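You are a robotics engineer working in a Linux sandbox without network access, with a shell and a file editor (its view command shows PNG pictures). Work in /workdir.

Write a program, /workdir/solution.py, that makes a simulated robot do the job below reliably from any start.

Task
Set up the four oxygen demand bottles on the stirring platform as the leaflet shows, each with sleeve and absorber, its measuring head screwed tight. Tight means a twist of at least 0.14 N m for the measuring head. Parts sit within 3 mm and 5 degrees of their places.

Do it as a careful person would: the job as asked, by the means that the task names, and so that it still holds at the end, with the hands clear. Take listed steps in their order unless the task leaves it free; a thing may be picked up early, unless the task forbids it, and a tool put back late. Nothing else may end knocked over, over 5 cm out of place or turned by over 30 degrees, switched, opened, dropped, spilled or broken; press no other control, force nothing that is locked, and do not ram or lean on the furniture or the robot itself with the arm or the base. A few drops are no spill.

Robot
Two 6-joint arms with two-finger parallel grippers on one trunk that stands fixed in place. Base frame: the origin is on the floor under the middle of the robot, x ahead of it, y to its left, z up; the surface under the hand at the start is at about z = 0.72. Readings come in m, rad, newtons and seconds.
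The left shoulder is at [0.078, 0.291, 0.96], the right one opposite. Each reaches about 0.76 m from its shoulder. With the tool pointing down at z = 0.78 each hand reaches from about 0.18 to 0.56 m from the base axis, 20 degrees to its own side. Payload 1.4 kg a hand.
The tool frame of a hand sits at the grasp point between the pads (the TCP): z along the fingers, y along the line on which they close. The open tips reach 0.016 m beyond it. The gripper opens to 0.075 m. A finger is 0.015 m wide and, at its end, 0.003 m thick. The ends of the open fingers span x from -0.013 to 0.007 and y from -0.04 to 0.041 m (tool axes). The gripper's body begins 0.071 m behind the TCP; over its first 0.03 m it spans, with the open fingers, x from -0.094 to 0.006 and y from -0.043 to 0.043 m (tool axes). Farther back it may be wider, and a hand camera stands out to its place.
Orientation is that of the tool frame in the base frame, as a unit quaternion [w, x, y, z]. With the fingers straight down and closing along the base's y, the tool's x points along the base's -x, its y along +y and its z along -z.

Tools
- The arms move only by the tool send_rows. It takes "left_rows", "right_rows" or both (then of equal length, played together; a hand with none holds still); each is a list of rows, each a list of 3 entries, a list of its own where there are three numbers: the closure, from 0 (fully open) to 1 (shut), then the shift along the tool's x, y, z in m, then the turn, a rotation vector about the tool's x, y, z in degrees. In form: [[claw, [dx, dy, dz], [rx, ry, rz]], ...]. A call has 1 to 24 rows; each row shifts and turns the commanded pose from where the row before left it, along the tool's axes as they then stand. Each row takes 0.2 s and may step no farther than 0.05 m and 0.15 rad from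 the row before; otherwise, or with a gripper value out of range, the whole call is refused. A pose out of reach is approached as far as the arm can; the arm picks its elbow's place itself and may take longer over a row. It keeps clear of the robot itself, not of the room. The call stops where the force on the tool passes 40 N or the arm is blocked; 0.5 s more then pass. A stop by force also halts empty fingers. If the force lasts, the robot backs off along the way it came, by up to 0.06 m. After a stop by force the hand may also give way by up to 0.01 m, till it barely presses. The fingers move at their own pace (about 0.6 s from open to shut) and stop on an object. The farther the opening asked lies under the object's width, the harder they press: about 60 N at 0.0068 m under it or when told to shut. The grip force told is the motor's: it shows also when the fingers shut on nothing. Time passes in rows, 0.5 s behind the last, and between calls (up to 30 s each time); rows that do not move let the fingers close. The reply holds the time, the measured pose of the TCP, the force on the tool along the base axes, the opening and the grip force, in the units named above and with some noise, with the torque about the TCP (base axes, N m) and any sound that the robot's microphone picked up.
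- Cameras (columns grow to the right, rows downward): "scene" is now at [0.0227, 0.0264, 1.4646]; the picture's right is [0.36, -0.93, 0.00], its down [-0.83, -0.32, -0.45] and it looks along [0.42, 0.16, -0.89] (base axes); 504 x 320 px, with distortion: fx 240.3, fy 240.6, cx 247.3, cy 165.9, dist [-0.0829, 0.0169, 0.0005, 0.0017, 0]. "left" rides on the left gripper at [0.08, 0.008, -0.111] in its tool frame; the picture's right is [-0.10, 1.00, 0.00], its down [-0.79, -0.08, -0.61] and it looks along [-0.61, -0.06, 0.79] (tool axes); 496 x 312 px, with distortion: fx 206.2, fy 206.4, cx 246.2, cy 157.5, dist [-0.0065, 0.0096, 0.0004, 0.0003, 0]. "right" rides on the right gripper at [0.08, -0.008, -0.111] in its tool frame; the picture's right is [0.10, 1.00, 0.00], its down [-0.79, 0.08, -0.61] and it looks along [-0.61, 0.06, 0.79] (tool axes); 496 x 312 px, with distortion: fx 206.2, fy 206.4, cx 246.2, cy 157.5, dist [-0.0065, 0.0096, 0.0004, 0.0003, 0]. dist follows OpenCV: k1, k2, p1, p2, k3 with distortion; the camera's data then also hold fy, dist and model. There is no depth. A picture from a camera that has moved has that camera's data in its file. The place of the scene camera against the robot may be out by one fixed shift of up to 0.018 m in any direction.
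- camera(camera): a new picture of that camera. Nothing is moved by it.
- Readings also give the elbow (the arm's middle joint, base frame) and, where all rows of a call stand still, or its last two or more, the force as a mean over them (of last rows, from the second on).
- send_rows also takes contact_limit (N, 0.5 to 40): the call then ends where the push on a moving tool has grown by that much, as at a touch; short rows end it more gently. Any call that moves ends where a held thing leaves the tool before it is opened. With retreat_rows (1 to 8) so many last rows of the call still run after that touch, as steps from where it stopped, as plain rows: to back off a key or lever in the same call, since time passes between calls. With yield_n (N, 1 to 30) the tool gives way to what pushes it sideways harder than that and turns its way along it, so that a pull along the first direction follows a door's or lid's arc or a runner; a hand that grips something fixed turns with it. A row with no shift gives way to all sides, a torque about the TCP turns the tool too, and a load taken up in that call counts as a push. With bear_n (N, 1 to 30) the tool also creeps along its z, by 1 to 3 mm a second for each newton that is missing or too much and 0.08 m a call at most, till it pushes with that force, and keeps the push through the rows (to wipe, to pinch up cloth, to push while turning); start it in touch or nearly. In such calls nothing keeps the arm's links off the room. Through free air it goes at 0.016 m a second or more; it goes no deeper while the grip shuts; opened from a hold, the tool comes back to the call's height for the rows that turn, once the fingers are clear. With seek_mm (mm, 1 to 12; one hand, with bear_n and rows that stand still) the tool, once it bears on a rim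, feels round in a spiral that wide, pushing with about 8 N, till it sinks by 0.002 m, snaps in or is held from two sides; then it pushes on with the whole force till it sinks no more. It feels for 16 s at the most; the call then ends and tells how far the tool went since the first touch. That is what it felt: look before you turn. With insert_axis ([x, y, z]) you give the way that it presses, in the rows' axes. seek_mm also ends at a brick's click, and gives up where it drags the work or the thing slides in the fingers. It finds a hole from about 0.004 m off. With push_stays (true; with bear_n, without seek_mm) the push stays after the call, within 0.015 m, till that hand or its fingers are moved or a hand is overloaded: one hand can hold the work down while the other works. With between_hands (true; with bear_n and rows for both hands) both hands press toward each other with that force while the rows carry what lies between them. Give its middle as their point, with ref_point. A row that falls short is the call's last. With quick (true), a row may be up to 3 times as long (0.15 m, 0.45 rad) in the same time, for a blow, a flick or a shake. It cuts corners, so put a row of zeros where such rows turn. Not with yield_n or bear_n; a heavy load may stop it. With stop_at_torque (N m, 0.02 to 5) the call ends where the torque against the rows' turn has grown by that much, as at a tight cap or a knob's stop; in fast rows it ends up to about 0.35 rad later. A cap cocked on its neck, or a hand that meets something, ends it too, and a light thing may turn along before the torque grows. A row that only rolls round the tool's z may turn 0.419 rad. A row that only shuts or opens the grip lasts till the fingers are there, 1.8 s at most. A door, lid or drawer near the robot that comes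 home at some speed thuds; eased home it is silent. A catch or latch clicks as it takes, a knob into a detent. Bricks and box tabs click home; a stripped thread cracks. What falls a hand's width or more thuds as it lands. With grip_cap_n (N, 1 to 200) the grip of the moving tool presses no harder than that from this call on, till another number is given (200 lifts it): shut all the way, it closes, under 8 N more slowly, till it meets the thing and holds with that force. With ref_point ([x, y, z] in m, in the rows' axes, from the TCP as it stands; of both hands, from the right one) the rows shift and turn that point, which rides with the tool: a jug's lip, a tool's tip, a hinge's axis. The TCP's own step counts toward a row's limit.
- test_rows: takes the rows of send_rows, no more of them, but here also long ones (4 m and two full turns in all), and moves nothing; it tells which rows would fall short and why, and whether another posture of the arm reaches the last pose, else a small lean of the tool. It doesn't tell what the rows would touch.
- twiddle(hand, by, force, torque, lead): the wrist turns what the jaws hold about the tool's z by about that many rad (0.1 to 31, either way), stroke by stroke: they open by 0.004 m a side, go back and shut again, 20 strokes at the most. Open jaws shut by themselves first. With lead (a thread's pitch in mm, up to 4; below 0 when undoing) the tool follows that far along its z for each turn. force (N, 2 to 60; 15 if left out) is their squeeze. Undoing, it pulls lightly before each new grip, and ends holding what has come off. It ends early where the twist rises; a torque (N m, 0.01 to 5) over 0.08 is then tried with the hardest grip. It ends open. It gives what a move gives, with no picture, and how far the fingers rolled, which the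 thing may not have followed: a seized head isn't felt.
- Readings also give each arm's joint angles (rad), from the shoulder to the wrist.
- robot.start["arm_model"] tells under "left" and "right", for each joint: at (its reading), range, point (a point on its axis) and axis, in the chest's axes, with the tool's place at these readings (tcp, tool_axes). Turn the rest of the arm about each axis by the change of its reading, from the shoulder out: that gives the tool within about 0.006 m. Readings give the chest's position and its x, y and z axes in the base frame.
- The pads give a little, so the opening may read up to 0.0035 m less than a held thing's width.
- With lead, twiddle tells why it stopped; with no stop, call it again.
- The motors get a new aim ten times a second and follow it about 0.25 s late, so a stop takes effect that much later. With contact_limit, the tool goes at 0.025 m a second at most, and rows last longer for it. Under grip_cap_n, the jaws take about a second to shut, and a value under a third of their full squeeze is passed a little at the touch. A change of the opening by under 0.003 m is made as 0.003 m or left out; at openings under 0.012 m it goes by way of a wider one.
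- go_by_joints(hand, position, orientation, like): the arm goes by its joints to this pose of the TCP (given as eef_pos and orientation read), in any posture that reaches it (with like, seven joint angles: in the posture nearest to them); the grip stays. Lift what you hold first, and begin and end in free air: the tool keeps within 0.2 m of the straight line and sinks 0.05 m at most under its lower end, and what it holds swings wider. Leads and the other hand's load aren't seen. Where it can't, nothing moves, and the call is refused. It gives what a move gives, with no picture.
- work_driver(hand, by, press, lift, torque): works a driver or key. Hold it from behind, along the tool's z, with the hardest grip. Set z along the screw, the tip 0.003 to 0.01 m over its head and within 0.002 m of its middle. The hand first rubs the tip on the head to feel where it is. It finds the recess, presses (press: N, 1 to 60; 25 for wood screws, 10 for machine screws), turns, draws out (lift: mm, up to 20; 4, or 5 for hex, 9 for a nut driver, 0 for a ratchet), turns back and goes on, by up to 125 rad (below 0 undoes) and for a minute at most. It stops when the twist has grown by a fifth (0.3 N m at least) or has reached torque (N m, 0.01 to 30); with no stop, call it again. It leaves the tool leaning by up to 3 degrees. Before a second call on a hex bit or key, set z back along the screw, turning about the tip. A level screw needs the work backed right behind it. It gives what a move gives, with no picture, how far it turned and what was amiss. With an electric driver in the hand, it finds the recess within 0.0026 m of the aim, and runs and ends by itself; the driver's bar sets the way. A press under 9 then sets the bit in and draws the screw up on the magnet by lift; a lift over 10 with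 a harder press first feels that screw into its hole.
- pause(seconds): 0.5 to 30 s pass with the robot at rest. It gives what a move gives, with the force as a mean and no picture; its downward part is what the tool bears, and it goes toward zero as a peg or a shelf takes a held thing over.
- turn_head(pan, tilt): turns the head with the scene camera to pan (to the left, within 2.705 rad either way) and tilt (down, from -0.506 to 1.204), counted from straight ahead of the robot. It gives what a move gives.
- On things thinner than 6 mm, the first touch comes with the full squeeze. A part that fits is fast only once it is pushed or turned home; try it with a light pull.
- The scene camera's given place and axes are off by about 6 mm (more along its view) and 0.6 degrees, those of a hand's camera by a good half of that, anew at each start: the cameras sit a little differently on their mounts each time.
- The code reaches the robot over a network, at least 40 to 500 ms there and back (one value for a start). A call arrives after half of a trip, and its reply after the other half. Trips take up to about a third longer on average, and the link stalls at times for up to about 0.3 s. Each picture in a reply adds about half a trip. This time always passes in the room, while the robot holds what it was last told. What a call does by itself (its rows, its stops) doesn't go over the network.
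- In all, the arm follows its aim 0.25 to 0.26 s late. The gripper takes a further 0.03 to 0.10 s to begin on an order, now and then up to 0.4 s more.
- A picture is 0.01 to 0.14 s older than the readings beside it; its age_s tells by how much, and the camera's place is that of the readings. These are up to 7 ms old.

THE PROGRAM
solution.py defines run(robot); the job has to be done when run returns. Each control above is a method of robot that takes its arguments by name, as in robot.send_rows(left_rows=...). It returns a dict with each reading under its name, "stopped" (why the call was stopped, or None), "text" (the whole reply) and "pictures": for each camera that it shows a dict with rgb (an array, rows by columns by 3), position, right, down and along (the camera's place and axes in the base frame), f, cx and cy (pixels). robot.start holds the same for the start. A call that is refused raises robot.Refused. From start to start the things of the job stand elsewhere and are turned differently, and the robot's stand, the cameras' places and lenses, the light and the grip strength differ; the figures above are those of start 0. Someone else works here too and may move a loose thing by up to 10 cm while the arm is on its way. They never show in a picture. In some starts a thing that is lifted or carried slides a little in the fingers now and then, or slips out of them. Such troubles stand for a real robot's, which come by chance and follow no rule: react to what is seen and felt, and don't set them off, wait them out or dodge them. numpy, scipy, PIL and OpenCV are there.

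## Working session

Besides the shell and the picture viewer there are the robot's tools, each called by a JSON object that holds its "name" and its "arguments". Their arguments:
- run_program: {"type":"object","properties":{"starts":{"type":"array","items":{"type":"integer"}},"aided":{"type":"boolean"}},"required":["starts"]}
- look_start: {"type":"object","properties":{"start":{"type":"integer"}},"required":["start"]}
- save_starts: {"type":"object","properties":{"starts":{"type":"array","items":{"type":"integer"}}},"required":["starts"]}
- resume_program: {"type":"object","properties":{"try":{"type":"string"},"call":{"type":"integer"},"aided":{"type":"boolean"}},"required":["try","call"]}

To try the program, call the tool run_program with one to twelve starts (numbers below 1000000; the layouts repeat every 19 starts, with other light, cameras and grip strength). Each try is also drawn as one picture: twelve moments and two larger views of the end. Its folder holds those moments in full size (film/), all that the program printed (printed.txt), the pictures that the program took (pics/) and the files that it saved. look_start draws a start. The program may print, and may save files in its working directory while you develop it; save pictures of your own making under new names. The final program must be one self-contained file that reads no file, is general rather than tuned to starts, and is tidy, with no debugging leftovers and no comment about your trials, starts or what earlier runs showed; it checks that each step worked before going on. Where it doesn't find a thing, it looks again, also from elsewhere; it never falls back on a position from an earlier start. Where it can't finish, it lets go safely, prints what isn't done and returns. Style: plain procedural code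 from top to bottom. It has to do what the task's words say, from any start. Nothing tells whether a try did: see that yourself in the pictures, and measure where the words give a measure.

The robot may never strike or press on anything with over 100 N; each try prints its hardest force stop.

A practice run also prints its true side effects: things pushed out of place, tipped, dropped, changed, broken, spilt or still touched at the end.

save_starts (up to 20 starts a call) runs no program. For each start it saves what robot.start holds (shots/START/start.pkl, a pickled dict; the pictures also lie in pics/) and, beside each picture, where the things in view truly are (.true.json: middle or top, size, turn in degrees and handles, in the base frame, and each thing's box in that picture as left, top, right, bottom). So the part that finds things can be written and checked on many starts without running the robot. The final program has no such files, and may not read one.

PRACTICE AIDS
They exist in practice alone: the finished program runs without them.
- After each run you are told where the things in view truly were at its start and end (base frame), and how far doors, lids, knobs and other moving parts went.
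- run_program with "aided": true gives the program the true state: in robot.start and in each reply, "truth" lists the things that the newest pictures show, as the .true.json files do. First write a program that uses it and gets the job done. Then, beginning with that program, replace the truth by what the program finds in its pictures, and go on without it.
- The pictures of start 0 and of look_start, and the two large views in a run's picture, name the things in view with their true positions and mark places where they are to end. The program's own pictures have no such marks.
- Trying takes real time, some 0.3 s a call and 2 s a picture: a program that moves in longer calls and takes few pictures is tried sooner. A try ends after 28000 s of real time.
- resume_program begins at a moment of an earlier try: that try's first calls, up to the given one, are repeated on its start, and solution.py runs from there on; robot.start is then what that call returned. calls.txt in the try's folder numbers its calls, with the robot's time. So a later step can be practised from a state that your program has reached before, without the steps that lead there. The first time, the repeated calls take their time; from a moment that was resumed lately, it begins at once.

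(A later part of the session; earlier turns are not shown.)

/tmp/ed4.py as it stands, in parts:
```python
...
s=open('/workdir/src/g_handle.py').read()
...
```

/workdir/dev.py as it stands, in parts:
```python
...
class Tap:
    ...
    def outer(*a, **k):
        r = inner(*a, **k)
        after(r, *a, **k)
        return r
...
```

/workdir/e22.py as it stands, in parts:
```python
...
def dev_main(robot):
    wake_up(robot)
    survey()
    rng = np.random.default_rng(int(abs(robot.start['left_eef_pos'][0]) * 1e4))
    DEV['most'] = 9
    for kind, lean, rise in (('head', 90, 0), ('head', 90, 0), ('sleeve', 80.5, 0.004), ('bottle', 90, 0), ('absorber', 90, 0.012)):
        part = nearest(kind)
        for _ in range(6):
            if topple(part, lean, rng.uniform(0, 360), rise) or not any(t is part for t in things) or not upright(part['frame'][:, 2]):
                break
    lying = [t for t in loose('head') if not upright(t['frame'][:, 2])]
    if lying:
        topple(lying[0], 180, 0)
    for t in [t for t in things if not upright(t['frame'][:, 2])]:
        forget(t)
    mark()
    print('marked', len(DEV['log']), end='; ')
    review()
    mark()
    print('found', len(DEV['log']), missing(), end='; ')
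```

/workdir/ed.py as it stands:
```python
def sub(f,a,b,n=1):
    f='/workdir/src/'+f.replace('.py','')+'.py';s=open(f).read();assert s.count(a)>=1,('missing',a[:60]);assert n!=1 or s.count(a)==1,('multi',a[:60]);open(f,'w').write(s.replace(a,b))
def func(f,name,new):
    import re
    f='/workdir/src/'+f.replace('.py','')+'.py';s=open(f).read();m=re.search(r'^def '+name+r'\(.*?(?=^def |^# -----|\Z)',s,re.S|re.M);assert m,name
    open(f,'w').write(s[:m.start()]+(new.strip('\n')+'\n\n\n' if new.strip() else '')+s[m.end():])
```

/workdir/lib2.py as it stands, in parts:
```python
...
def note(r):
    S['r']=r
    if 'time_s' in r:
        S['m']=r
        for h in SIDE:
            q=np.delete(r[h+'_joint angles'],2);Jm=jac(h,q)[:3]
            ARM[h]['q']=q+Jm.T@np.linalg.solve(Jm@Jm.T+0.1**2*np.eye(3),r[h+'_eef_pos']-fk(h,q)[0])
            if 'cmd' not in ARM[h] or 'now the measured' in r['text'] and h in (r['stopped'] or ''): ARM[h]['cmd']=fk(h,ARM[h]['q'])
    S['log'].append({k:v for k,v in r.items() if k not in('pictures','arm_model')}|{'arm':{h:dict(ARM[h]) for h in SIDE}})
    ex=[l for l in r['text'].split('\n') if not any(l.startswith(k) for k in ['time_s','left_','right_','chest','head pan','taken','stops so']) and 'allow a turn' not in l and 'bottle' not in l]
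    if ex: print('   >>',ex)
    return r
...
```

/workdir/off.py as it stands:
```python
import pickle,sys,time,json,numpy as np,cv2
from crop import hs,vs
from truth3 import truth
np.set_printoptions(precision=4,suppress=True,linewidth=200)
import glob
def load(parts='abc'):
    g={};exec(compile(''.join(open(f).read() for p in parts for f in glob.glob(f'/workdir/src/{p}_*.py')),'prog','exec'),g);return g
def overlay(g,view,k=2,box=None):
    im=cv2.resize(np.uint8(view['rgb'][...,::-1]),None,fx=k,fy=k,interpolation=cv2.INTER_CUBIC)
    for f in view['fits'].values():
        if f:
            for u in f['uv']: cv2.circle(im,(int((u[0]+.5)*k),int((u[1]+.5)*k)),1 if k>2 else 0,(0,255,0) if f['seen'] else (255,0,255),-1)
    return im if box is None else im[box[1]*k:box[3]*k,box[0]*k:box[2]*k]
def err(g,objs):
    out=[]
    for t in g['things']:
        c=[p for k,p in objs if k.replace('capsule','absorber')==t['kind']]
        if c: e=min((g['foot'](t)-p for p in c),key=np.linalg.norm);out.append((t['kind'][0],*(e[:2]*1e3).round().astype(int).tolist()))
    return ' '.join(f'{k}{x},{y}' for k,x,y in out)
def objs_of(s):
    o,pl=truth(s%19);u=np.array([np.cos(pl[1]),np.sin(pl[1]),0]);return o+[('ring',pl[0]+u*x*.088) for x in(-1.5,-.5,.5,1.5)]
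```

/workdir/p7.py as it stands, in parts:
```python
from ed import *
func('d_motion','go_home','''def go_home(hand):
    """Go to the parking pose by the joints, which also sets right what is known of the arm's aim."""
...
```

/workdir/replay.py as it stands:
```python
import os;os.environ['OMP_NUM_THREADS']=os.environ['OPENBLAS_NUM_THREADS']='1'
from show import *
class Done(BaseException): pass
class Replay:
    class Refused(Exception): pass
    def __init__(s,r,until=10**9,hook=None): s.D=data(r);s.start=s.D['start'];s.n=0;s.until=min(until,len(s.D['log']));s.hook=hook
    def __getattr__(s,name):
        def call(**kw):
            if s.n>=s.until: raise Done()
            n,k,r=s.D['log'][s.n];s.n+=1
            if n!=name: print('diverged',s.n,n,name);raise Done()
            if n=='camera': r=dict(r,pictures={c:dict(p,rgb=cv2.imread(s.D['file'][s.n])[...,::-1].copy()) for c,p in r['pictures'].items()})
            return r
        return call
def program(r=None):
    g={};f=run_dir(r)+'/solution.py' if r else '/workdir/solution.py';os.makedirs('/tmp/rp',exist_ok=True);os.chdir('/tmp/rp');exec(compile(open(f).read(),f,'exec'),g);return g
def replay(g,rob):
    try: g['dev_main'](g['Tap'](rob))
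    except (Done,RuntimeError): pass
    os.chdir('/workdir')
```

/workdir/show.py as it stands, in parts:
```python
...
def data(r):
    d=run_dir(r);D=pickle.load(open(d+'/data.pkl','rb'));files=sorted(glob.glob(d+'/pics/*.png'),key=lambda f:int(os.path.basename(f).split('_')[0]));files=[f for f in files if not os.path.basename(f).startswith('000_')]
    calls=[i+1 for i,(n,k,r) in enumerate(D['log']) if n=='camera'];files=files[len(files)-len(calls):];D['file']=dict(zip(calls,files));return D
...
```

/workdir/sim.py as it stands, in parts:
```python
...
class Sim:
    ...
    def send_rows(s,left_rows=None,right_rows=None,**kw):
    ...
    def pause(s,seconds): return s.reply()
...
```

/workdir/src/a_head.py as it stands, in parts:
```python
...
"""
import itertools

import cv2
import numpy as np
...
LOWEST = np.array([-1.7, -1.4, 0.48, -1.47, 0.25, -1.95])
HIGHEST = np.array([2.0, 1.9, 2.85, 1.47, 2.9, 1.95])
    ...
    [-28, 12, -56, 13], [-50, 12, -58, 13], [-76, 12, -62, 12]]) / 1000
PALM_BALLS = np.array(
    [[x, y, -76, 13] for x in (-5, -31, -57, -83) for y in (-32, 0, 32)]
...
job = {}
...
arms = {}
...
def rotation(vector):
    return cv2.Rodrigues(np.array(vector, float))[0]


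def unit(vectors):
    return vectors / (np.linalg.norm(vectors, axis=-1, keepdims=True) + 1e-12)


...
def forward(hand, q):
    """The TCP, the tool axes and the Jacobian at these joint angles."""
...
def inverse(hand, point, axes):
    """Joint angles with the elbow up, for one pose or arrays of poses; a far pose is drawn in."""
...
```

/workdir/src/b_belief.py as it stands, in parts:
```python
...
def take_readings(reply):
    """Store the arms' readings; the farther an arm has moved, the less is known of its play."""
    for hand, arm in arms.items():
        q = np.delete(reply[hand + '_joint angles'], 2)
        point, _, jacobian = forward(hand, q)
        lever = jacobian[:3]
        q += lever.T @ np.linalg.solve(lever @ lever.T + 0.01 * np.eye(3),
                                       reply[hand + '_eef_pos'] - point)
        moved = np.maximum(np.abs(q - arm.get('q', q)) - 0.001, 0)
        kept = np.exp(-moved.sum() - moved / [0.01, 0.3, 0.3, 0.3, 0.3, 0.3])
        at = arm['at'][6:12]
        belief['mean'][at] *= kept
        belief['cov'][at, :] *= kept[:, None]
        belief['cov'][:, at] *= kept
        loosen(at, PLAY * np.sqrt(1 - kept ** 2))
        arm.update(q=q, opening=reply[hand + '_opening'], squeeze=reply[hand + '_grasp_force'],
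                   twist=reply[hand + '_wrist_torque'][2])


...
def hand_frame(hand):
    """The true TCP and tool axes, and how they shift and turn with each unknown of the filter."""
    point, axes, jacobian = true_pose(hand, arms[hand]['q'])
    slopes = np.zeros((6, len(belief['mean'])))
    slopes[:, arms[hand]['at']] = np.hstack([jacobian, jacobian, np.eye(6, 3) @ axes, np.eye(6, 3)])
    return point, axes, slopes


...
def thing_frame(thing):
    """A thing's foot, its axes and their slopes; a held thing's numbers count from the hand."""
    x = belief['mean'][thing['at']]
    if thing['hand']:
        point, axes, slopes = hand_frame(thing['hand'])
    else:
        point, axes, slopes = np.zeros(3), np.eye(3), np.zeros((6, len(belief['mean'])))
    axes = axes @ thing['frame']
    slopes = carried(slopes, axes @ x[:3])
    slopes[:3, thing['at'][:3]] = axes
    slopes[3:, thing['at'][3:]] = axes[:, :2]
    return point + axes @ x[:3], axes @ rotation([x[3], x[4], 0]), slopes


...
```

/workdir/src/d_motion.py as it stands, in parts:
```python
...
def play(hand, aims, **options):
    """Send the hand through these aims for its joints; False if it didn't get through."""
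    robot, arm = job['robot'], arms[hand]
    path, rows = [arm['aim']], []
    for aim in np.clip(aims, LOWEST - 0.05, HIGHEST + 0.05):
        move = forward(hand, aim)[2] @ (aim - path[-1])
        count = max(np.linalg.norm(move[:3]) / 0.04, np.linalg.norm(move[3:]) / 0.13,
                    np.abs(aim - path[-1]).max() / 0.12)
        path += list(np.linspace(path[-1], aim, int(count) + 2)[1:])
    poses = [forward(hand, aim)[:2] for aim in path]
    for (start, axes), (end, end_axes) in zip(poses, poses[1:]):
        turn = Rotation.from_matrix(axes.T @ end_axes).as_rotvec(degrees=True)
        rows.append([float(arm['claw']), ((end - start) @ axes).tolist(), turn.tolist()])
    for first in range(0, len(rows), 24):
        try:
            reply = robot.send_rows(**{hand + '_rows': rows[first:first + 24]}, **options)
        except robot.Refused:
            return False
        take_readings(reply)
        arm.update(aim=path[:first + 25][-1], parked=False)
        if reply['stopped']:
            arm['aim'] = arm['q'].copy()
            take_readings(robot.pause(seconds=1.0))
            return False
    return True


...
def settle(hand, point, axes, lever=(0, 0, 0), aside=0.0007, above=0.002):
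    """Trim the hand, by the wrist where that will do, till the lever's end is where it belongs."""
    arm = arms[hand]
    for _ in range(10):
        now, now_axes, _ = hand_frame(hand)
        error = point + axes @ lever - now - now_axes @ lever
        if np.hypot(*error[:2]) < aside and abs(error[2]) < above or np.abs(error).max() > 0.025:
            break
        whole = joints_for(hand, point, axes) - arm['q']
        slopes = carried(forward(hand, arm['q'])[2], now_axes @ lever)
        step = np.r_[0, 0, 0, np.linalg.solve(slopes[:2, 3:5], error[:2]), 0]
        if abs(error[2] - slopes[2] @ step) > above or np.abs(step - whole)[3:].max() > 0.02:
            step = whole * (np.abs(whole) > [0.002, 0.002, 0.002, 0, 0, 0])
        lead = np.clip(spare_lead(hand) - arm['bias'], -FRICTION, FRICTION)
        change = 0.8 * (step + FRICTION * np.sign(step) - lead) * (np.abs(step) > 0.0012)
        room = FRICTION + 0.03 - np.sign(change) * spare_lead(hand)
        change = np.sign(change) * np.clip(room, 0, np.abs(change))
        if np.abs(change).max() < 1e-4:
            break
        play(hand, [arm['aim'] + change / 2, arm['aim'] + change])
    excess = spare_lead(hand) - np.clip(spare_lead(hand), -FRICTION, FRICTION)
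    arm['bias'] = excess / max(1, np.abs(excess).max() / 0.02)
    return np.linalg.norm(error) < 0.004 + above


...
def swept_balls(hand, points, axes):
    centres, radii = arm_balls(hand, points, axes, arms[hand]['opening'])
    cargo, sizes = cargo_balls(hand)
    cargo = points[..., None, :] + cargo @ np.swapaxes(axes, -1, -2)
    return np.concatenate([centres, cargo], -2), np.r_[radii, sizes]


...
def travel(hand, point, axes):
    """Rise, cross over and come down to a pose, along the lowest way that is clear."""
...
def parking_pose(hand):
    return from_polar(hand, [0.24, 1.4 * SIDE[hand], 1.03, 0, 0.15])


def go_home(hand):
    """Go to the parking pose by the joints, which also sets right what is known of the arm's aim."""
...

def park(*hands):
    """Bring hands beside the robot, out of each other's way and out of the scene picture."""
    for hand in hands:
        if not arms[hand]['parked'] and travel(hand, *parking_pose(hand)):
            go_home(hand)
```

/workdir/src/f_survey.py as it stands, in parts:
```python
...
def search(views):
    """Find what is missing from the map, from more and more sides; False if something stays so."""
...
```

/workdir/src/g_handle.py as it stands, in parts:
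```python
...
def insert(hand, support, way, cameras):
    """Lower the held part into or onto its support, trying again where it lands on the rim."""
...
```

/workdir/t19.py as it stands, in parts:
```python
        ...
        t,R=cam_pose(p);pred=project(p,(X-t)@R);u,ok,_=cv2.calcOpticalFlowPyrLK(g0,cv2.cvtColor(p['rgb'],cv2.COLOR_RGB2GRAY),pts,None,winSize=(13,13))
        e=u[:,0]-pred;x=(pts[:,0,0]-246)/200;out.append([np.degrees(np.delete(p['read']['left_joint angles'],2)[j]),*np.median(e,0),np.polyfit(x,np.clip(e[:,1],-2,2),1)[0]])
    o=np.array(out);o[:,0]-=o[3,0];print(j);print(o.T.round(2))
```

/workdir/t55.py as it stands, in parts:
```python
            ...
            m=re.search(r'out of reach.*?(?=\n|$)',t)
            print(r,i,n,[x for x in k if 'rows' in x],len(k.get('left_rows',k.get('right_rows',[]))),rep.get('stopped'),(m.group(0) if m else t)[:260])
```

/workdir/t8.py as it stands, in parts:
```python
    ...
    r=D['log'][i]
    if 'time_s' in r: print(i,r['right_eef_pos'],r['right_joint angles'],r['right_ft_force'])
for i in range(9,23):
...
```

```bash
cd /workdir && cat > t56.py <<'E'
from replay import *
import glob
g=program();os.chdir('/workdir')
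fw,ab=g['forward'],g['arm_balls']
names=['f%d'%i for i in range(14)]+['F%d'%i for i in range(14)]+['p%d'%i for i in range(len(g['PALM_BALLS']))]+['elbow','a1','a2','a3','a4']
def gap(rep):
    B=[]
    for h in('left','right'):
        q=np.delete(rep[h+'_joint angles'],2);P,A,_=fw(h,q);B.append(ab(h,P,A,rep[h+'_opening']))
    d=np.linalg.norm(B[0][0][:,None]-B[1][0][None],axis=-1)-B[0][1][:,None]-B[1][1][None]
    i,j=np.unravel_index(d.argmin(),d.shape)
    return d.min(),names[i],names[j]
print({n:list((b*1000).round().astype(int)) for n,b in zip(names[28:],g['PALM_BALLS'])})
for d in sorted(glob.glob('runs/0[3-4]*')):
    r=os.path.basename(d)
    try: D=data(r)
    except Exception as e: continue
    best=[]
    for i,(n,k,rep) in enumerate(D['log'],1):
        if 'left_joint angles' not in rep: continue
        t=rep.get('text','')
        if np.linalg.norm(np.subtract(rep['left_eef_pos'],rep['right_eef_pos']))>0.2: continue
        x=gap(rep)
        if 'other arm' in t: print('  MEET',r,i,round(x[0]*1e3,1),x[1:])
        else: best.append((round(x[0]*1e3,1),i,*x[1:]))
    best.sort();seen=[]
    for b in best:
        if all(abs(b[1]-s[1])>60 for s in seen): seen.append(b)
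    if seen: print(r,seen[:5])
E
python3 t56.py
```

```text
{'p0': [np.int64(-5), np.int64(-32), np.int64(-76), np.int64(13)], 'p1': [np.int64(-5), np.int64(0), np.int64(-76), np.int64(13)], 'p2': [np.int64(-5), np.int64(32), np.int64(-76), np.int64(13)], 'p3': [np.int64(-31), np.int64(-32), np.int64(-76), np.int64(13)], 'p4': [np.int64(-31), np.int64(0), np.int64(-76), np.int64(13)], 'p5': [np.int64(-31), np.int64(32), np.int64(-76), np.int64(13)], 'p6': [np.int64(-57), np.int64(-32), np.int64(-76), np.int64(13)], 'p7': [np.int64(-57), np.int64(0), np.int64(-76), np.int64(13)], 'p8': [np.int64(-57), np.int64(32), np.int64(-76), np.int64(13)], 'p9': [np.int64(-83), np.int64(-32), np.int64(-76), np.int64(13)], 'p10': [np.int64(-83), np.int64(0), np.int64(-76), np.int64(13)], 'p11': [np.int64(-83), np.int64(32), np.int64(-76), np.int64(13)], 'p12': [np.int64(-44), np.int64(0), np.int64(-105), np.int64(31)], 'p13': [np.int64(-44), np.int64(0), np.int64(-135), np.int64(31)], 'p14': [np.int64(-44), np.int64(0), np.int64(-166), np.int64(31)], 'p15': [np.int64(-44), np.int64(0), np.int64(-190), np.int64(31)], 'p16': [np.int64(-82), np.int64(0), np.int64(-92), np.int64(18)], 'p17': [np.int64(-90), np.int64(0), np.int64(-166), np.int64(36)], 'p18': [np.int64(-108), np.int64(0), np.int64(-166), np.int64(34)], 'p19': [np.int64(83), np.int64(0), np.int64(-117), np.int64(17)], 'p20': [np.int64(5), np.int64(0), np.int64(-120), np.int64(8)], 'p21': [np.int64(25), np.int64(0), np.int64(-120), np.int64(8)], 'p22': [np.int64(45), np.int64(0), np.int64(-120), np.int64(8)], 'p23': [np.int64(62), np.int64(0), np.int64(-120), np.int64(8)]}
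030_start2008 [(np.float64(7.4), 1021, 'F3', 'F13'), (np.float64(13.6), 825, 'F3', 'F13'), (np.float64(19.4), 658, 'p10', 'f0'), (np.float64(26.6), 133, 'F12', 'p10'), (np.float64(26.7), 55, 'F13', 'p10')]
030_start2009 [(np.float64(13.6), 623, 'F13', 'f1'), (np.float64(17.4), 1142, 'F0', 'f9'), (np.float64(22.2), 833, 'F0', 'f10'), (np.float64(26.5), 965, 'f0', 'f6'), (np.float64(31.8), 399, 'F0', 'f10')]
030_start2010 [(np.float64(13.4), 1082, 'f13', 'f3'), (np.float64(15.1), 1304, 'f13', 'f3'), (np.float64(18.9), 886, 'F3', 'F13'), (np.float64(26.2), 698, 'p19', 'p18'), (np.float64(30.9), 134, 'F13', 'F13')]
030_start2011 [(np.float64(-6.0), 1230, 'F0', 'p11'), (np.float64(9.1), 877, 'F1', 'F13'), (np.float64(11.3), 664, 'F1', 'F13'), (np.float64(20.7), 1067, 'f6', 'f0'), (np.float64(28.2), 88, 'F12', 'p10')]
030_start2012 [(np.float64(44.5), 232, 'F0', 'f11'), (np.float64(45.1), 110, 'F13', 'F13'), (np.float64(54.5), 338, 'F12', 'F0'), (np.float64(55.2), 39, 'F13', 'F13'), (np.float64(64.5), 400, 'F12', 'F0')]
030_start2013 [(np.float64(29.2), 758, 'f0', 'f9'), (np.float64(30.9), 268, 'F2', 'f10'), (np.float64(32.4), 185, 'F13', 'F13'), (np.float64(43.0), 483, 'p0', 'f0'), (np.float64(56.3), 335, 'F12', 'F13')]
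030_start2016 [(np.float64(9.4), 1418, 'p10', 'f10'), (np.float64(28.3), 562, 'F10', 'f0'), (np.float64(29.0), 795, 'F0', 'p2'), (np.float64(34.6), 223, 'F12', 'p10'), (np.float64(36.0), 702, 'F10', 'f0')]
030_start2017 [(np.float64(11.5), 726, 'F3', 'F13'), (np.float64(11.7), 1319, 'f13', 'f5'), (np.float64(12.1), 1121, 'f13', 'f5'), (np.float64(12.7), 1433, 'f13', 'f5'), (np.float64(13.0), 921, 'F3', 'F13')]
030_start2019 [(np.float64(6.0), 1065, 'F1', 'F13'), (np.float64(11.6), 873, 'F1', 'F13'), (np.float64(13.6), 1294, 'F2', 'f13'), (np.float64(17.1), 672, 'F9', 'f5'), (np.float64(37.6), 147, 'F13', 'p10')]
030_start2022 [(np.float64(6.5), 1301, 'F0', 'f13'), (np.float64(12.2), 900, 'p19', 'p18'), (np.float64(13.9), 1091, 'p19', 'p18'), (np.float64(20.5), 721, 'F13', 'f6'), (np.float64(41.9), 1153, 'f2', 'f13')]
034_start2002 [(np.float64(6.8), 657, 'F13', 'f3'), (np.float64(11.6), 1283, 'F4', 'f13'), (np.float64(18.9), 724, 'F13', 'F2'), (np.float64(23.8), 1177, 'F0', 'f7'), (np.float64(29.5), 469, 'F2', 'p2')]
034_start2008 [(np.float64(21.9), 92, 'F13', 'p10'), (np.float64(123.4), 185, 'F7', 'F2')]
034_start2012 [(np.float64(14.6), 1023, 'F3', 'F13'), (np.float64(16.1), 669, 'f3', 'f13'), (np.float64(20.1), 844, 'f3', 'f13'), (np.float64(21.4), 1195, 'F2', 'f13'), (np.float64(36.9), 733, 'F13', 'f10')]
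034_start2013 [(np.float64(11.1), 1119, 'F3', 'F13'), (np.float64(18.5), 934, 'p19', 'p18'), (np.float64(24.0), 116, 'F13', 'F13'), (np.float64(26.6), 725, 'f3', 'f13'), (np.float64(26.8), 791, 'F10', 'f0')]
034_start2016 [(np.float64(25.9), 375, 'f2', 'f13'), (np.float64(30.5), 470, 'F10', 'f0'), (np.float64(36.4), 1107, 'p9', 'f13'), (np.float64(36.4), 1181, 'p9', 'f13'), (np.float64(38.3), 106, 'F13', 'p10')]
034_start2019 [(np.float64(0.1), 1094, 'F3', 'p10'), (np.float64(6.0), 893, 'F1', 'F13'), (np.float64(13.6), 703, 'F9', 'f5'), (np.float64(44.0), 52, 'F13', 'p9'), (np.float64(46.6), 127, 'F13', 'p10')]
034_start2020 [(np.float64(3.7), 1271, 'F4', 'f13'), (np.float64(12.2), 682, 'p19', 'p18'), (np.float64(14.8), 1063, 'p19', 'p18'), (np.float64(16.7), 860, 'F3', 'F13'), (np.float64(36.2), 277, 'F10', 'f0')]
034_start2021 [(np.float64(10.4), 704, 'p10', 'f0'), (np.float64(12.8), 1226, 'F4', 'f13'), (np.float64(18.6), 939, 'F0', 'f7'), (np.float64(23.3), 1102, 'F0', 'f10'), (np.float64(26.6), 213, 'F0', 'f10')]
034_start2024 [(np.float64(11.3), 677, 'F13', 'f2'), (np.float64(12.8), 1188, 'F4', 'p10'), (np.float64(18.8), 1024, 'F5', 'F13'), (np.float64(19.3), 881, 'F5', 'F13'), (np.float64(22.9), 317, 'F12', 'F0')]
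037_start2012 [(np.float64(70.6), 61, 'F5', 'F0'), (np.float64(108.5), 214, 'F13', 'p19')]
037_start2021 [(np.float64(74.7), 168, 'f0', 'f10'), (np.float64(120.4), 239, 'f13', 'p19')]
038_start2021 [(np.float64(33.5), 259, 'F0', 'f11'), (np.float64(36.9), 327, 'F12', 'F0'), (np.float64(36.9), 402, 'F13', 'p5'), (np.float64(42.3), 468, 'F12', 'F0'), (np.float64(42.9), 620, 'F0', 'f8')]
039_start1995 [(np.float64(14.5), 1580, 'F5', 'F13'), (np.float64(15.2), 1337, 'F3', 'F13'), (np.float64(20.2), 1054, 'F13', 'f7'), (np.float64(22.5), 992, 'F9', 'f1'), (np.float64(35.9), 215, 'F10', 'f0')]
039_start1996 [(np.float64(22.9), 1525, 'p19', 'p18'), (np.float64(30.3), 76, 'F13', 'p9'), (np.float64(32.9), 1399, 'F0', 'f10'), (np.float64(36.3), 529, 'F0', 'p2'), (np.float64(38.5), 1140, 'F0', 'f11')]
039_start1999 [(np.float64(12.5), 1476, 'f13', 'f3'), (np.float64(19.0), 1241, 'F3', 'F13'), (np.float64(20.2), 1024, 'F13', 'f2'), (np.float64(30.5), 889, 'F0', 'f10'), (np.float64(32.7), 145, 'F13', 'p10')]
039_start2004 [(np.float64(5.2), 1574, 'F7', 'F13'), (np.float64(8.7), 1209, 'F13', 'f0'), (np.float64(35.8), 557, 'p0', 'f0'), (np.float64(39.8), 1083, 'F13', 'f9'), (np.float64(46.3), 213, 'F0', 'f10')]
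040_start1995 [(np.float64(13.1), 868, 'F3', 'f13'), (np.float64(13.6), 676, 'F3', 'F13'), (np.float64(15.7), 477, 'F3', 'F13'), (np.float64(20.7), 224, 'F13', 'f7'), (np.float64(47.2), 544, 'F0', 'f11')]
041_start2004 [(np.float64(4.5), 803, 'p10', 'f7'), (np.float64(6.9), 579, 'F7', 'p10'), (np.float64(8.7), 1126, 'p10', 'f5'), (np.float64(9.6), 324, 'F13', 'f0'), (np.float64(46.3), 388, 'F13', 'f13')]
  MEET 043_start5702 982 2.8 ('p19', 'p18')
  MEET 043_start5702 984 3.0 ('p19', 'p18')
  MEET 043_start5702 1001 -15.0 ('p0', 'p10')
  MEET 043_start5702 1044 -10.4 ('F4', 'f13')
  MEET 043_start5702 1085 -5.8 ('p3', 'p10')
  MEET 043_start5702 1123 -4.7 ('F4', 'p8')
  MEET 043_start5702 1400 -5.4 ('p9', 'p19')
  MEET 043_start5702 1401 -4.6 ('p9', 'p19')
043_start5702 [(np.float64(-4.5), 1402, 'p9', 'p19'), (np.float64(13.1), 794, 'F13', 'f7'), (np.float64(21.4), 1145, 'f0', 'F13'), (np.float64(31.6), 1069, 'p19', 'p18'), (np.float64(32.2), 371, 'F10', 'f0')]
043_start5705 [(np.float64(-3.1), 1125, 'F1', 'F13'), (np.float64(12.8), 937, 'F1', 'F13'), (np.float64(16.5), 771, 'F9', 'f3'), (np.float64(17.8), 1304, 'F2', 'f13'), (np.float64(39.5), 253, 'F13', 'F4')]
  MEET 043_start5706 1005 9.3 ('p19', 'p18')
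  MEET 043_start5706 1061 8.1 ('p19', 'p18')
  MEET 043_start5706 1063 8.6 ('p19', 'p18')
  MEET 043_start5706 1131 9.1 ('p19', 'p18')
  MEET 043_start5706 1132 9.0 ('p19', 'p18')
  MEET 043_start5706 1133 9.0 ('p19', 'p18')
043_start5706 [(np.float64(3.5), 1323, 'F2', 'f13'), (np.float64(6.9), 677, 'F13', 'f5'), (np.float64(8.1), 1068, 'p19', 'p18'), (np.float64(9.1), 1134, 'p19', 'p18'), (np.float64(11.8), 1004, 'p19', 'p18')]
043_start5707 [(np.float64(8.8), 678, 'p10', 'f0'), (np.float64(14.7), 1212, 'F4', 'f13'), (np.float64(20.6), 267, 'F13', 'F2'), (np.float64(22.4), 904, 'F0', 'f7'), (np.float64(22.9), 1076, 'F0', 'f7')]
043_start5711 [(np.float64(1.8), 673, 'F13', 'f0'), (np.float64(4.1), 1046, 'f13', 'f1'), (np.float64(21.3), 866, 'F5', 'p10'), (np.float64(21.9), 1207, 'F4', 'f13'), (np.float64(28.0), 927, 'F2', 'f10')]
043_start5712 [(np.float64(31.8), 210, 'F13', 'F0'), (np.float64(43.8), 55, 'F13', 'F13'), (np.float64(46.3), 293, 'F12', 'F0'), (np.float64(52.6), 140, 'F13', 'F13')]
043_start5713 [(np.float64(8.7), 979, 'p19', 'p18'), (np.float64(12.0), 1162, 'F2', 'f13'), (np.float64(16.2), 812, 'f3', 'f13'), (np.float64(20.3), 654, 'F13', 'f7'), (np.float64(31.3), 149, 'F12', 'p10')]
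043_start5714 [(np.float64(11.3), 645, 'p10', 'f0'), (np.float64(15.3), 1187, 'F0', 'f9'), (np.float64(23.6), 1013, 'f0', 'f6'), (np.float64(26.9), 1079, 'p10', 'f11'), (np.float64(30.5), 805, 'p19', 'p18')]
043_start5715 [(np.float64(14.9), 1300, 'f13', 'f3'), (np.float64(15.5), 1110, 'F5', 'F13'), (np.float64(17.6), 909, 'F5', 'F13'), (np.float64(24.1), 728, 'p19', 'p18'), (np.float64(31.5), 70, 'F13', 'p10')]
```

```bash
cd /workdir && cat > t57.py <<'E'
from replay import *
import glob,pickle,sys,time
np.set_printoptions(precision=3,suppress=True,linewidth=200)
g=program();os.chdir('/workdir')
def load(D,c):
    st=pickle.loads(D['marks'][c])
    g['belief'].clear();g['belief'].update(st['belief']);g['arms'].clear();g['arms'].update(st['arms']);g['things'][:]=st['things'];g['job'].clear();g['job'].update(st['job'])
    g['job'].setdefault('rack',[])
def nominal(hand,P,A):
    return g['forward'](hand,g['joints_for'](hand,P,A))[:2]
def gaps(head,plan):
    hand,grip,start,end,hold=plan;holder=g['OTHER'][hand];out=[]
    for nom in(0,1):
        f=(lambda h,P,A:nominal(h,P,A)) if nom else (lambda h,P,A:(P,A))
        hb=g['arm_balls'](holder,*f(holder,*g['holding_pose'](head['on'],*hold)),.055);res=[]
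        for az,z in[(start,.035),(start,.017),(start,0),((start+end)/2,0),(end,0),(end,.035)]:
            P,A=g['turning_pose'](head,az,*grip);c,r=g['arm_balls'](hand,*f(hand,P+g['UP']*z,A),.06)
            res.append((g['ball_gap'](c,r,*hb),g['ball_gap'](c[47:48],r[47:48],*hb)))
        res=np.array(res)*1e3
        out.append('all %3d cam %s'%(res[:,0].min(),res[:,1].round().astype(int)))
    return out
if __name__=='__main__':
  for d in sorted(glob.glob('runs/043*')+glob.glob('runs/039*')+glob.glob('runs/034*')):
    r=os.path.basename(d);D=data(r)
    for c in D['marks'] or []:
        load(D,c)
        hs=[h for h in g['every']('head') if h['on'] and 'tight' not in h]
        if hs:
            head=hs[0];g['belief']['mean'][head['at'][2]]-=0.008
            t=time.time();p=g['plan_tightening'](head)
            if not p: print(r,c,'NONE',g['foot'](head)[:2]);continue
            print(r[4:],c,g['foot'](head)[:2],p[0][0],p[1][2],np.degrees([p[1][0],*p[2:4],*p[4]]).round().astype(int),*gaps(head,p),round(time.time()-t,1))
E
python3 t57.py 2>&1 | grep -E "cam \[.* ( ?-?[0-9]|[12][0-9]) |NONE|5702|5706" | head -60
```

```text
(no output)
```

```bash
cd /workdir && python3 t57.py > t57.log 2>&1; tail -70 t57.log | cut -c1-190
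```

```text
Traceback (most recent call last):
  File "/workdir/t57.py", line 30, in <module>
    t=time.time();p=g['plan_tightening'](head)
                    ~~~~~~~~~~~~~~~~~~~~^^^^^^
  File "/workdir/solution.py", line 2109, in outer
    r = inner(*a, **k)
  File "/workdir/solution.py", line 1503, in plan_tightening
    holder, place = OTHER[hand], foot(head)
                                 ~~~~^^^^^^
  File "/workdir/solution.py", line 369, in foot
    return thing_frame(thing)[0] if thing['hand'] else thing['frame'] @ belief['mean'][thing['at'][:3]]
                                                       ~~~~~^^^^^^^^^
KeyError: 'frame'
```

```bash
cd /workdir && sed -i "s/+glob.glob('runs\/034\*')//" t57.py && python3 t57.py > t57.log 2>&1; tail -70 t57.log | cut -c1-190
```

```text
start1995 887 [0.5553 0.2687] r 0.005 [ 85  73  49 -52  82] all   6 cam [94 88 84 82 80 83] all  13 cam [93 87 84 79 75 80] 0.2
start1995 1199 [0.562  0.1811] l 0.005 [ 25 -29 -53   4  82] all  17 cam [55 46 40 58 68 94] all  12 cam [48 40 35 52 62 86] 0.3
start1995 1452 [0.5669 0.0933] l 0.005 [ 30 -22 -46   6  82] all  16 cam [40 31 26 51 61 85] all  13 cam [36 28 24 50 59 82] 0.3
039_start1996 852 NONE [0.451  0.3762]
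039_start1996 1143 NONE [0.4443 0.2902]
start1996 1402 [0.4353 0.2025] l 0.005 [  5   9 -15  -3  78] all  25 cam [57 42 30 26 30 57] all  20 cam [48 35 24 21 26 49] 0.3
start1999 892 [0.4059 0.1487] l 0.005 [  5   8 -16  -4  78] all  26 cam [57 43 31 27 31 57] all  16 cam [47 32 19 17 23 50] 0.4
start1999 1129 [0.4011 0.0612] l 0.005 [  5   5 -19  -1  78] all  23 cam [55 40 28 28 35 60] all  13 cam [48 32 19 20 29 55] 0.4
start1999 1359 [ 0.397  -0.0263] l 0.005 [ 15 -36 -60  -1  78] all  14 cam [ 61  51  43  64  72 100] all   7 cam [60 49 42 63 71 97] 0.4
start2004 1086 [0.6184 0.1542] r 0.005 [ 75  71  47 -71  78] all  11 cam [118 110 104 100  96 106] all   9 cam [119 111 104 100  96 108] 0.2
start2004 1394 [0.6185 0.0665] l 0.005 [ 45 -23 -47   1  82] all   8 cam [15 14 13 42 52 65] all   3 cam [15 14 15 40 50 60] 0.2
start5702 667 [0.6449 0.1869] r 0.011 [ 90  56  32 -67  82] all   7 cam [88 83 82 79 78 78] all   8 cam [75 72 71 66 63 66] 0.1
start5702 860 [0.6217 0.0999] l 0.005 [ 40 -28 -52  -5  82] all  10 cam [16 11 10 40 51 69] all  -9 cam [-3 -9 -9 20 39 51] 0.2
start5705 652 [0.4816 0.3232] r 0.005 [ 90  72  48 -69  74] all   7 cam [88 84 82 77 74 79] all   8 cam [87 85 85 77 70 74] 0.2
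start5705 815 [0.4864 0.2357] l 0.005 [ 10   7 -17   3  82] all  27 cam [56 41 29 30 40 65] all   7 cam [53 36 21 22 30 60] 0.2
start5705 1021 [0.4891 0.1487] l 0.005 [ 15 -27 -51  -2  74] all   7 cam [36 24 16 38 60 73] all  -6 cam [33 19  8 27 47 64] 0.5
start5705 1183 [0.4946 0.0611] l 0.005 [ 35 -69 -93  88  78] all  20 cam [168 162 157 165 170 182] all  17 cam [171 164 159 164 167 179] 0.5
start5706 551 [0.5277 0.2354] r 0.005 [ 80  81  57 -56  78] all   9 cam [107 100  96  92  89  96] all   0 cam [103  96  90  89  87  93] 0.2
start5706 724 [0.53   0.1464] l 0.005 [ 20 -26 -50   4  82] all  18 cam [56 45 36 59 68 96] all  15 cam [53 41 32 55 69 92] 0.3
start5706 895 [0.5335 0.0587] l 0.005 [ 25 -27 -51  -3  74] all   6 cam [19 10  6 32 57 65] all   1 cam [18  9  4 30 55 63] 0.3
start5706 1187 [ 0.5375 -0.0291] l 0.005 [ 40 -51 -75  78  78] all  16 cam [142 136 132 144 153 164] all   6 cam [141 134 129 139 148 158] 0.4
start5707 558 [0.4793 0.303 ] r 0.005 [ 75  79  55 -48  82] all   9 cam [113 106 100  96  91  97] all   7 cam [106  98  92  89  81  88] 0.2
start5707 735 [0.4785 0.2145] l 0.005 [ 10  12 -12   3  82] all  28 cam [58 44 31 28 34 61] all  32 cam [58 45 35 34 41 62] 0.3
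start5707 907 [0.4778 0.1287] l 0.005 [ 15 -38 -62  -2  82] all  20 cam [ 75  64  55  69  78 107] all  26 cam [78 61 46 56 67 95] 0.4
start5707 1079 [0.4768 0.0403] l 0.005 [ 35 -72 -96  87  78] all  21 cam [169 163 158 166 168 180] all  13 cam [157 151 145 151 152 166] 0.5
start5711 564 [0.4426 0.1802] l 0.005 [10 15 -9  3 82] all  28 cam [59 45 32 29 34 60] all  27 cam [53 39 27 30 41 64] 0.5
start5711 742 [0.4532 0.0912] l 0.005 [ 15 -28 -52   5  82] all  20 cam [ 70  59  50  67  75 105] all  16 cam [ 82  72  57  65  75 103] 0.4
start5711 930 [0.4646 0.0025] r 0.005 [25 53 29  4 82] all  19 cam [85 73 61 48 23 41] all   4 cam [66 57 51 27  5 30] 0.4
start5711 1107 [ 0.4741 -0.0838] l 0.005 [ 40 -59 -83  68  78] all  16 cam [141 135 130 143 153 163] all  25 cam [150 144 139 147 154 172] 0.4
start5713 546 [0.4031 0.3007] r 0.005 [ 70  76  52 -64  74] all   4 cam [126 118 112 107 102 110] all  13 cam [132 124 117 109 101 112] 0.2
start5713 710 [0.3933 0.2131] l 0.005 [  0   9 -15   1  78] all  24 cam [67 53 40 39 44 70] all   8 cam [50 34 21 17 21 50] 0.3
start5713 868 [0.3856 0.1262] l 0.005 [  0   4 -20  -3  74] all  18 cam [53 38 26 25 31 57] all   2 cam [38 22  8  5  9 39] 0.3
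start5713 1043 [0.3765 0.0384] l 0.005 [  35  -80 -104   87   78] all  24 cam [175 168 163 170 165 176] all  15 cam [169 162 157 162 160 173] 0.6
start5714 540 [0.404  0.3381] r 0.005 [ 70  78  54 -42  82] all   4 cam [117 110 104  99  90  96] all   8 cam [110 103  96  89  81  87] 0.2
start5714 695 [0.409  0.2502] l 0.005 [  5   8 -16   2  78] all  23 cam [55 41 28 28 35 61] all  26 cam [51 39 29 29 36 56] 0.2
start5714 915 [0.4117 0.1637] l 0.005 [  5   3 -21   5  74] all  13 cam [41 26 13 19 31 54] all  15 cam [38 25 15 21 34 52] 0.4
start5714 1082 [0.4148 0.0759] l 0.005 [  35  -80 -104   87   78] all  24 cam [175 168 164 170 165 176] all  13 cam [166 160 149 153 149 166] 0.6
start5715 607 [0.5085 0.1757] l 0.005 [ 10   9 -15  -1  82] all  28 cam [58 44 31 28 34 61] all  22 cam [51 37 26 23 28 52] 0.4
start5715 792 [0.5137 0.0877] l 0.005 [ 20 -25 -49   1  82] all  20 cam [52 40 31 54 66 92] all  18 cam [48 38 30 46 55 83] 0.3
start5715 957 [ 0.5172 -0.0009] r 0.005 [30 57 33  7 82] all  17 cam [82 69 57 48 21 35] all  15 cam [75 62 51 42 23 36] 0.3
start5715 1166 [ 0.5213 -0.0897] r 0.005 [25 57 33  8 82] all  19 cam [84 73 61 47 22 41] all  14 cam [80 66 53 45 23 39] 0.5
```

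```bash
cd /workdir && cat > t58.py <<'E'
from replay import *
import sys
np.set_printoptions(precision=4,suppress=True,linewidth=200)
r=sys.argv[1];cs=list(map(int,sys.argv[2:]))
g=program(r)
class R2(Replay):
    def __getattr__(s,name):
        f=Replay.__getattr__(s,name)
        def call(**kw):
            t0=[x[2]['time_s'] for x in s.D['log'][max(s.n-3,0):s.n] if 'time_s' in x[2]]
            rep=f(**kw)
            if s.n in cs and name=='send_rows':
                h='left' if 'left_rows' in kw else 'right';rows=kw[h+'_rows'];P,A,_=g['forward'](h,g['arms'][h]['aim'])
                print('#',s.n,h,len(rows),'rows, took',round(rep['time_s']-t0[-1],2),'from aim',P,'z',A[:,2])
                for i,(c,d,w) in enumerate(rows):
                    P=P+A@d;A=A@g['rotation'](np.radians(w))
                    if len(rows)<13: print('   ',i+1,P,A[:,2])
                print('   measured',rep[h+'_eef_pos'],g['forward'](h,np.delete(rep[h+'_joint angles'],2))[1][:,2],[l[:400] for l in rep['text'].split('\n') if 'short' in l or 'command' in l])
            return rep
        return call
replay(g,R2(r,max(cs)))
E
python3 t58.py 043_start5706 1005 1006 1007 1061 1062 1063 2>&1 | cut -c1-420; grep -n "" runs/043_start5706/calls.txt | sed -n 1003,1008p | cut -c1-300
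```

```text
# 1005 left 4 rows, took 1.0 from aim [0.5239 0.0666 0.9434] z [ 0.4244 -0.1997 -0.8832]
    1 [0.524  0.0678 0.933 ] [ 0.4212 -0.2004 -0.8845]
    2 [0.5241 0.0682 0.921 ] [ 0.4144 -0.2002 -0.8878]
    3 [0.5238 0.0684 0.9076] [ 0.4052 -0.199  -0.8923]
    4 [0.524  0.0687 0.8987] [ 0.404  -0.1995 -0.8927]
   measured [0.5236, 0.0662, 0.9342] [ 0.4197 -0.2023 -0.8848] ['left hand out of reach, approached as far as the arm can: row 2 (row 2: the arm would meet the other arm; short by 0.012 m and 0.0 rad)']
# 1006 left 5 rows, took 1.8 from aim [0.524  0.0687 0.8987] z [ 0.404  -0.1995 -0.8927]
    1 [0.5248 0.0678 0.9161] [ 0.4077 -0.2003 -0.8909]
    2 [0.5246 0.0675 0.9335] [ 0.4114 -0.201  -0.889 ]
    3 [0.5248 0.0674 0.9423] [ 0.4114 -0.201  -0.889 ]
    4 [0.5249 0.0673 0.951 ] [ 0.4114 -0.201  -0.889 ]
    5 [0.5251 0.0672 0.9598] [ 0.4114 -0.201  -0.889 ]
   measured [0.523, 0.0661, 0.9989] [ 0.4354 -0.2103 -0.8753] []
# 1007 left 24 rows, took 5.4 from aim [0.5251 0.0672 0.9598] z [ 0.4114 -0.201  -0.889 ]
   measured [0.1397, 0.5404, 1.049] [ 0.0505  0.1341 -0.9897] []
# 1061 left 4 rows, took 1.4 from aim [0.5253 0.0655 0.9501] z [ 0.3628 -0.1745 -0.9154]
    1 [0.5257 0.066  0.9417] [ 0.364 -0.174 -0.915]
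    2 [0.526  0.0665 0.9332] [ 0.3652 -0.1735 -0.9146]
    3 [0.5264 0.067  0.9247] [ 0.3664 -0.173  -0.9142]
    4 [0.5267 0.0675 0.9162] [ 0.3676 -0.1725 -0.9139]
   measured [0.5257, 0.0663, 0.9253] [ 0.3557 -0.1708 -0.9188] ['left hand out of reach, approached as far as the arm can: row 4 (row 4: the arm would meet the other arm; short by 0.008 m and 0.0 rad)']
# 1062 left 2 rows, took 1.0 from aim [0.5267 0.0675 0.9162] z [ 0.3676 -0.1725 -0.9139]
    1 [0.5265 0.0671 0.9162] [ 0.3663 -0.1751 -0.9139]
    2 [0.5263 0.0667 0.9162] [ 0.365  -0.1776 -0.9139]
   measured [0.5261, 0.0665, 0.9256] [ 0.3555 -0.1754 -0.9181] []
# 1063 left 2 rows, took 0.9 from aim [0.5263 0.0667 0.9162] z [ 0.365  -0.1776 -0.9139]
    1 [0.5261 0.067  0.9122] [ 0.3595 -0.1724 -0.9171]
    2 [0.5259 0.0674 0.9083] [ 0.354  -0.1671 -0.9202]
   measured [0.5264, 0.0665, 0.9259] [ 0.36   -0.1786 -0.9157] ['left hand out of reach, approached as far as the arm can: row 1 (row 1: the arm would meet the other arm; short by 0.004 m and 0.0 rad)']
1003:1003 1699.1 s camera
1004:1004 1700.3 s send_rows
1005:1005 1701.3 s send_rows
1006:1006 1703.1 s send_rows
1007:1007 1708.5 s send_rows
1008:1008 1709.7 s send_rows
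```

```bash
cd /workdir && cat ed.py && python3 - <<'E'
from ed import *
sub('a_head','import itertools\n','import itertools\nimport re\n')
func('d_motion','play','''def short_of(start, end, metres, radians):
    """The pose that lies so far short of the end of a row."""
    step, turn = start[0] - end[0], Rotation.from_matrix(end[1].T @ start[1]).as_rotvec()
    return (end[0] + unit(step) * min(metres, np.linalg.norm(step)),
            end[1] @ rotation(unit(turn) * min(radians, np.linalg.norm(turn))))


def play(hand, aims, **options):
    """Send the hand through these aims for its joints; False if it didn't get through."""
    robot, arm = job['robot'], arms[hand]
    path, rows = [arm['aim']], []
    for aim in np.clip(aims, LOWEST - 0.05, HIGHEST + 0.05):
        move = forward(hand, aim)[2] @ (aim - path[-1])
        count = max(np.linalg.norm(move[:3]) / 0.04, np.linalg.norm(move[3:]) / 0.13,
                    np.abs(aim - path[-1]).max() / 0.12)
        path += list(np.linspace(path[-1], aim, int(count) + 2)[1:])
    poses = [forward(hand, aim)[:2] for aim in path]
    for (start, axes), (end, end_axes) in zip(poses, poses[1:]):
        turn = Rotation.from_matrix(axes.T @ end_axes).as_rotvec(degrees=True)
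        rows.append([float(arm['claw']), ((end - start) @ axes).tolist(), turn.tolist()])
    for first in range(0, len(rows), 24):
        try:
            reply = robot.send_rows(**{hand + '_rows': rows[first:first + 24]}, **options)
        except robot.Refused:
            return False
        take_readings(reply)
        arm.update(aim=path[:first + 25][-1], parked=False)
        if reply['stopped']:
            arm['aim'] = arm['q'].copy()
            take_readings(robot.pause(seconds=1.0))
            return False
        short = re.search(r'row (\\d+):.*?short by ([\\d.]+) m and ([\\d.]+) rad', reply['text'])
        if short:
            row, lack = first + int(short[1]), (float(short[2]), float(short[3]))
            arm['aim'] = inverse(hand, *short_of(poses[row - 1], poses[row], *lack))
            return False
    return True
''')
sub('d_motion','''        if np.abs(change).max() < 1e-4:
            break
        play(hand, [arm['aim'] + change / 2, arm['aim'] + change])
''','''        if np.abs(change).max() < 1e-4 or not play(hand, arm['aim'] + np.outer([0.5, 1], change)):
            break
''')
func('d_motion','park','''def park(*hands):
    """Bring hands beside the robot, out of each other's way and out of the scene picture."""
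    for hand, _ in itertools.product(hands, range(3)):
        if not arms[hand]['parked']:
            travel(hand, *parking_pose(hand))
            if np.linalg.norm(hand_frame(hand)[0] - parking_pose(hand)[0]) < 0.1:
                go_home(hand)
''')
E
python3 - <<'E'
import sys;sys.path.insert(0,'/workdir')
from show import *
import re,glob,os
from collections import Counter
C=Counter()
for d in sorted(glob.glob('/workdir/runs/0*')):
    try: D=data(os.path.basename(d))
    except Exception: continue
    for x in D['log']:
        t=x[2].get('text','') if isinstance(x[2],dict) else ''
        for l in t.split('\n'):
            if 'reach' in l: C[(x[0],re.sub(r'[\d.]+','N',l)[:220])]+=1
for k,v in C.most_common(): print(v,k)
E
```

```text
def sub(f,a,b,n=1):
    f='/workdir/src/'+f.replace('.py','')+'.py';s=open(f).read();assert s.count(a)>=1,('missing',a[:60]);assert n!=1 or s.count(a)==1,('multi',a[:60]);open(f,'w').write(s.replace(a,b))
def func(f,name,new):
    import re
    f='/workdir/src/'+f.replace('.py','')+'.py';s=open(f).read();m=re.search(r'^def '+name+r'\(.*?(?=^def |^# -----|\Z)',s,re.S|re.M);assert m,name
    open(f,'w').write(s[:m.start()]+(new.strip('\n')+'\n\n\n' if new.strip() else '')+s[m.end():])
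24 ('send_rows', "left hand out of reach, approached as far as the arm can: row N (row N: the arm can't take that pose from this posture; short by N m and N rad)")
18 ('send_rows', 'left hand out of reach, approached as far as the arm can: row N (row N: the arm would meet the other arm; short by N m and N rad)')
16 ('send_rows', "left hand out of reach, approached as far as the arm can: row N (row N: the arm would meet the robot's body; short by N m and N rad)")
15 ('send_rows', 'right hand out of reach, approached as far as the arm can: row N (row N: the arm is stretched; short by N m and N rad)')
6 ('send_rows', 'left hand out of reach, approached as far as the arm can: row N (row N: the arm is stretched; short by N m and N rad)')
5 ('send_rows', 'right hand out of reach, approached as far as the arm can: row N (row N: the arm would meet the other arm; short by N m and N rad)')
```

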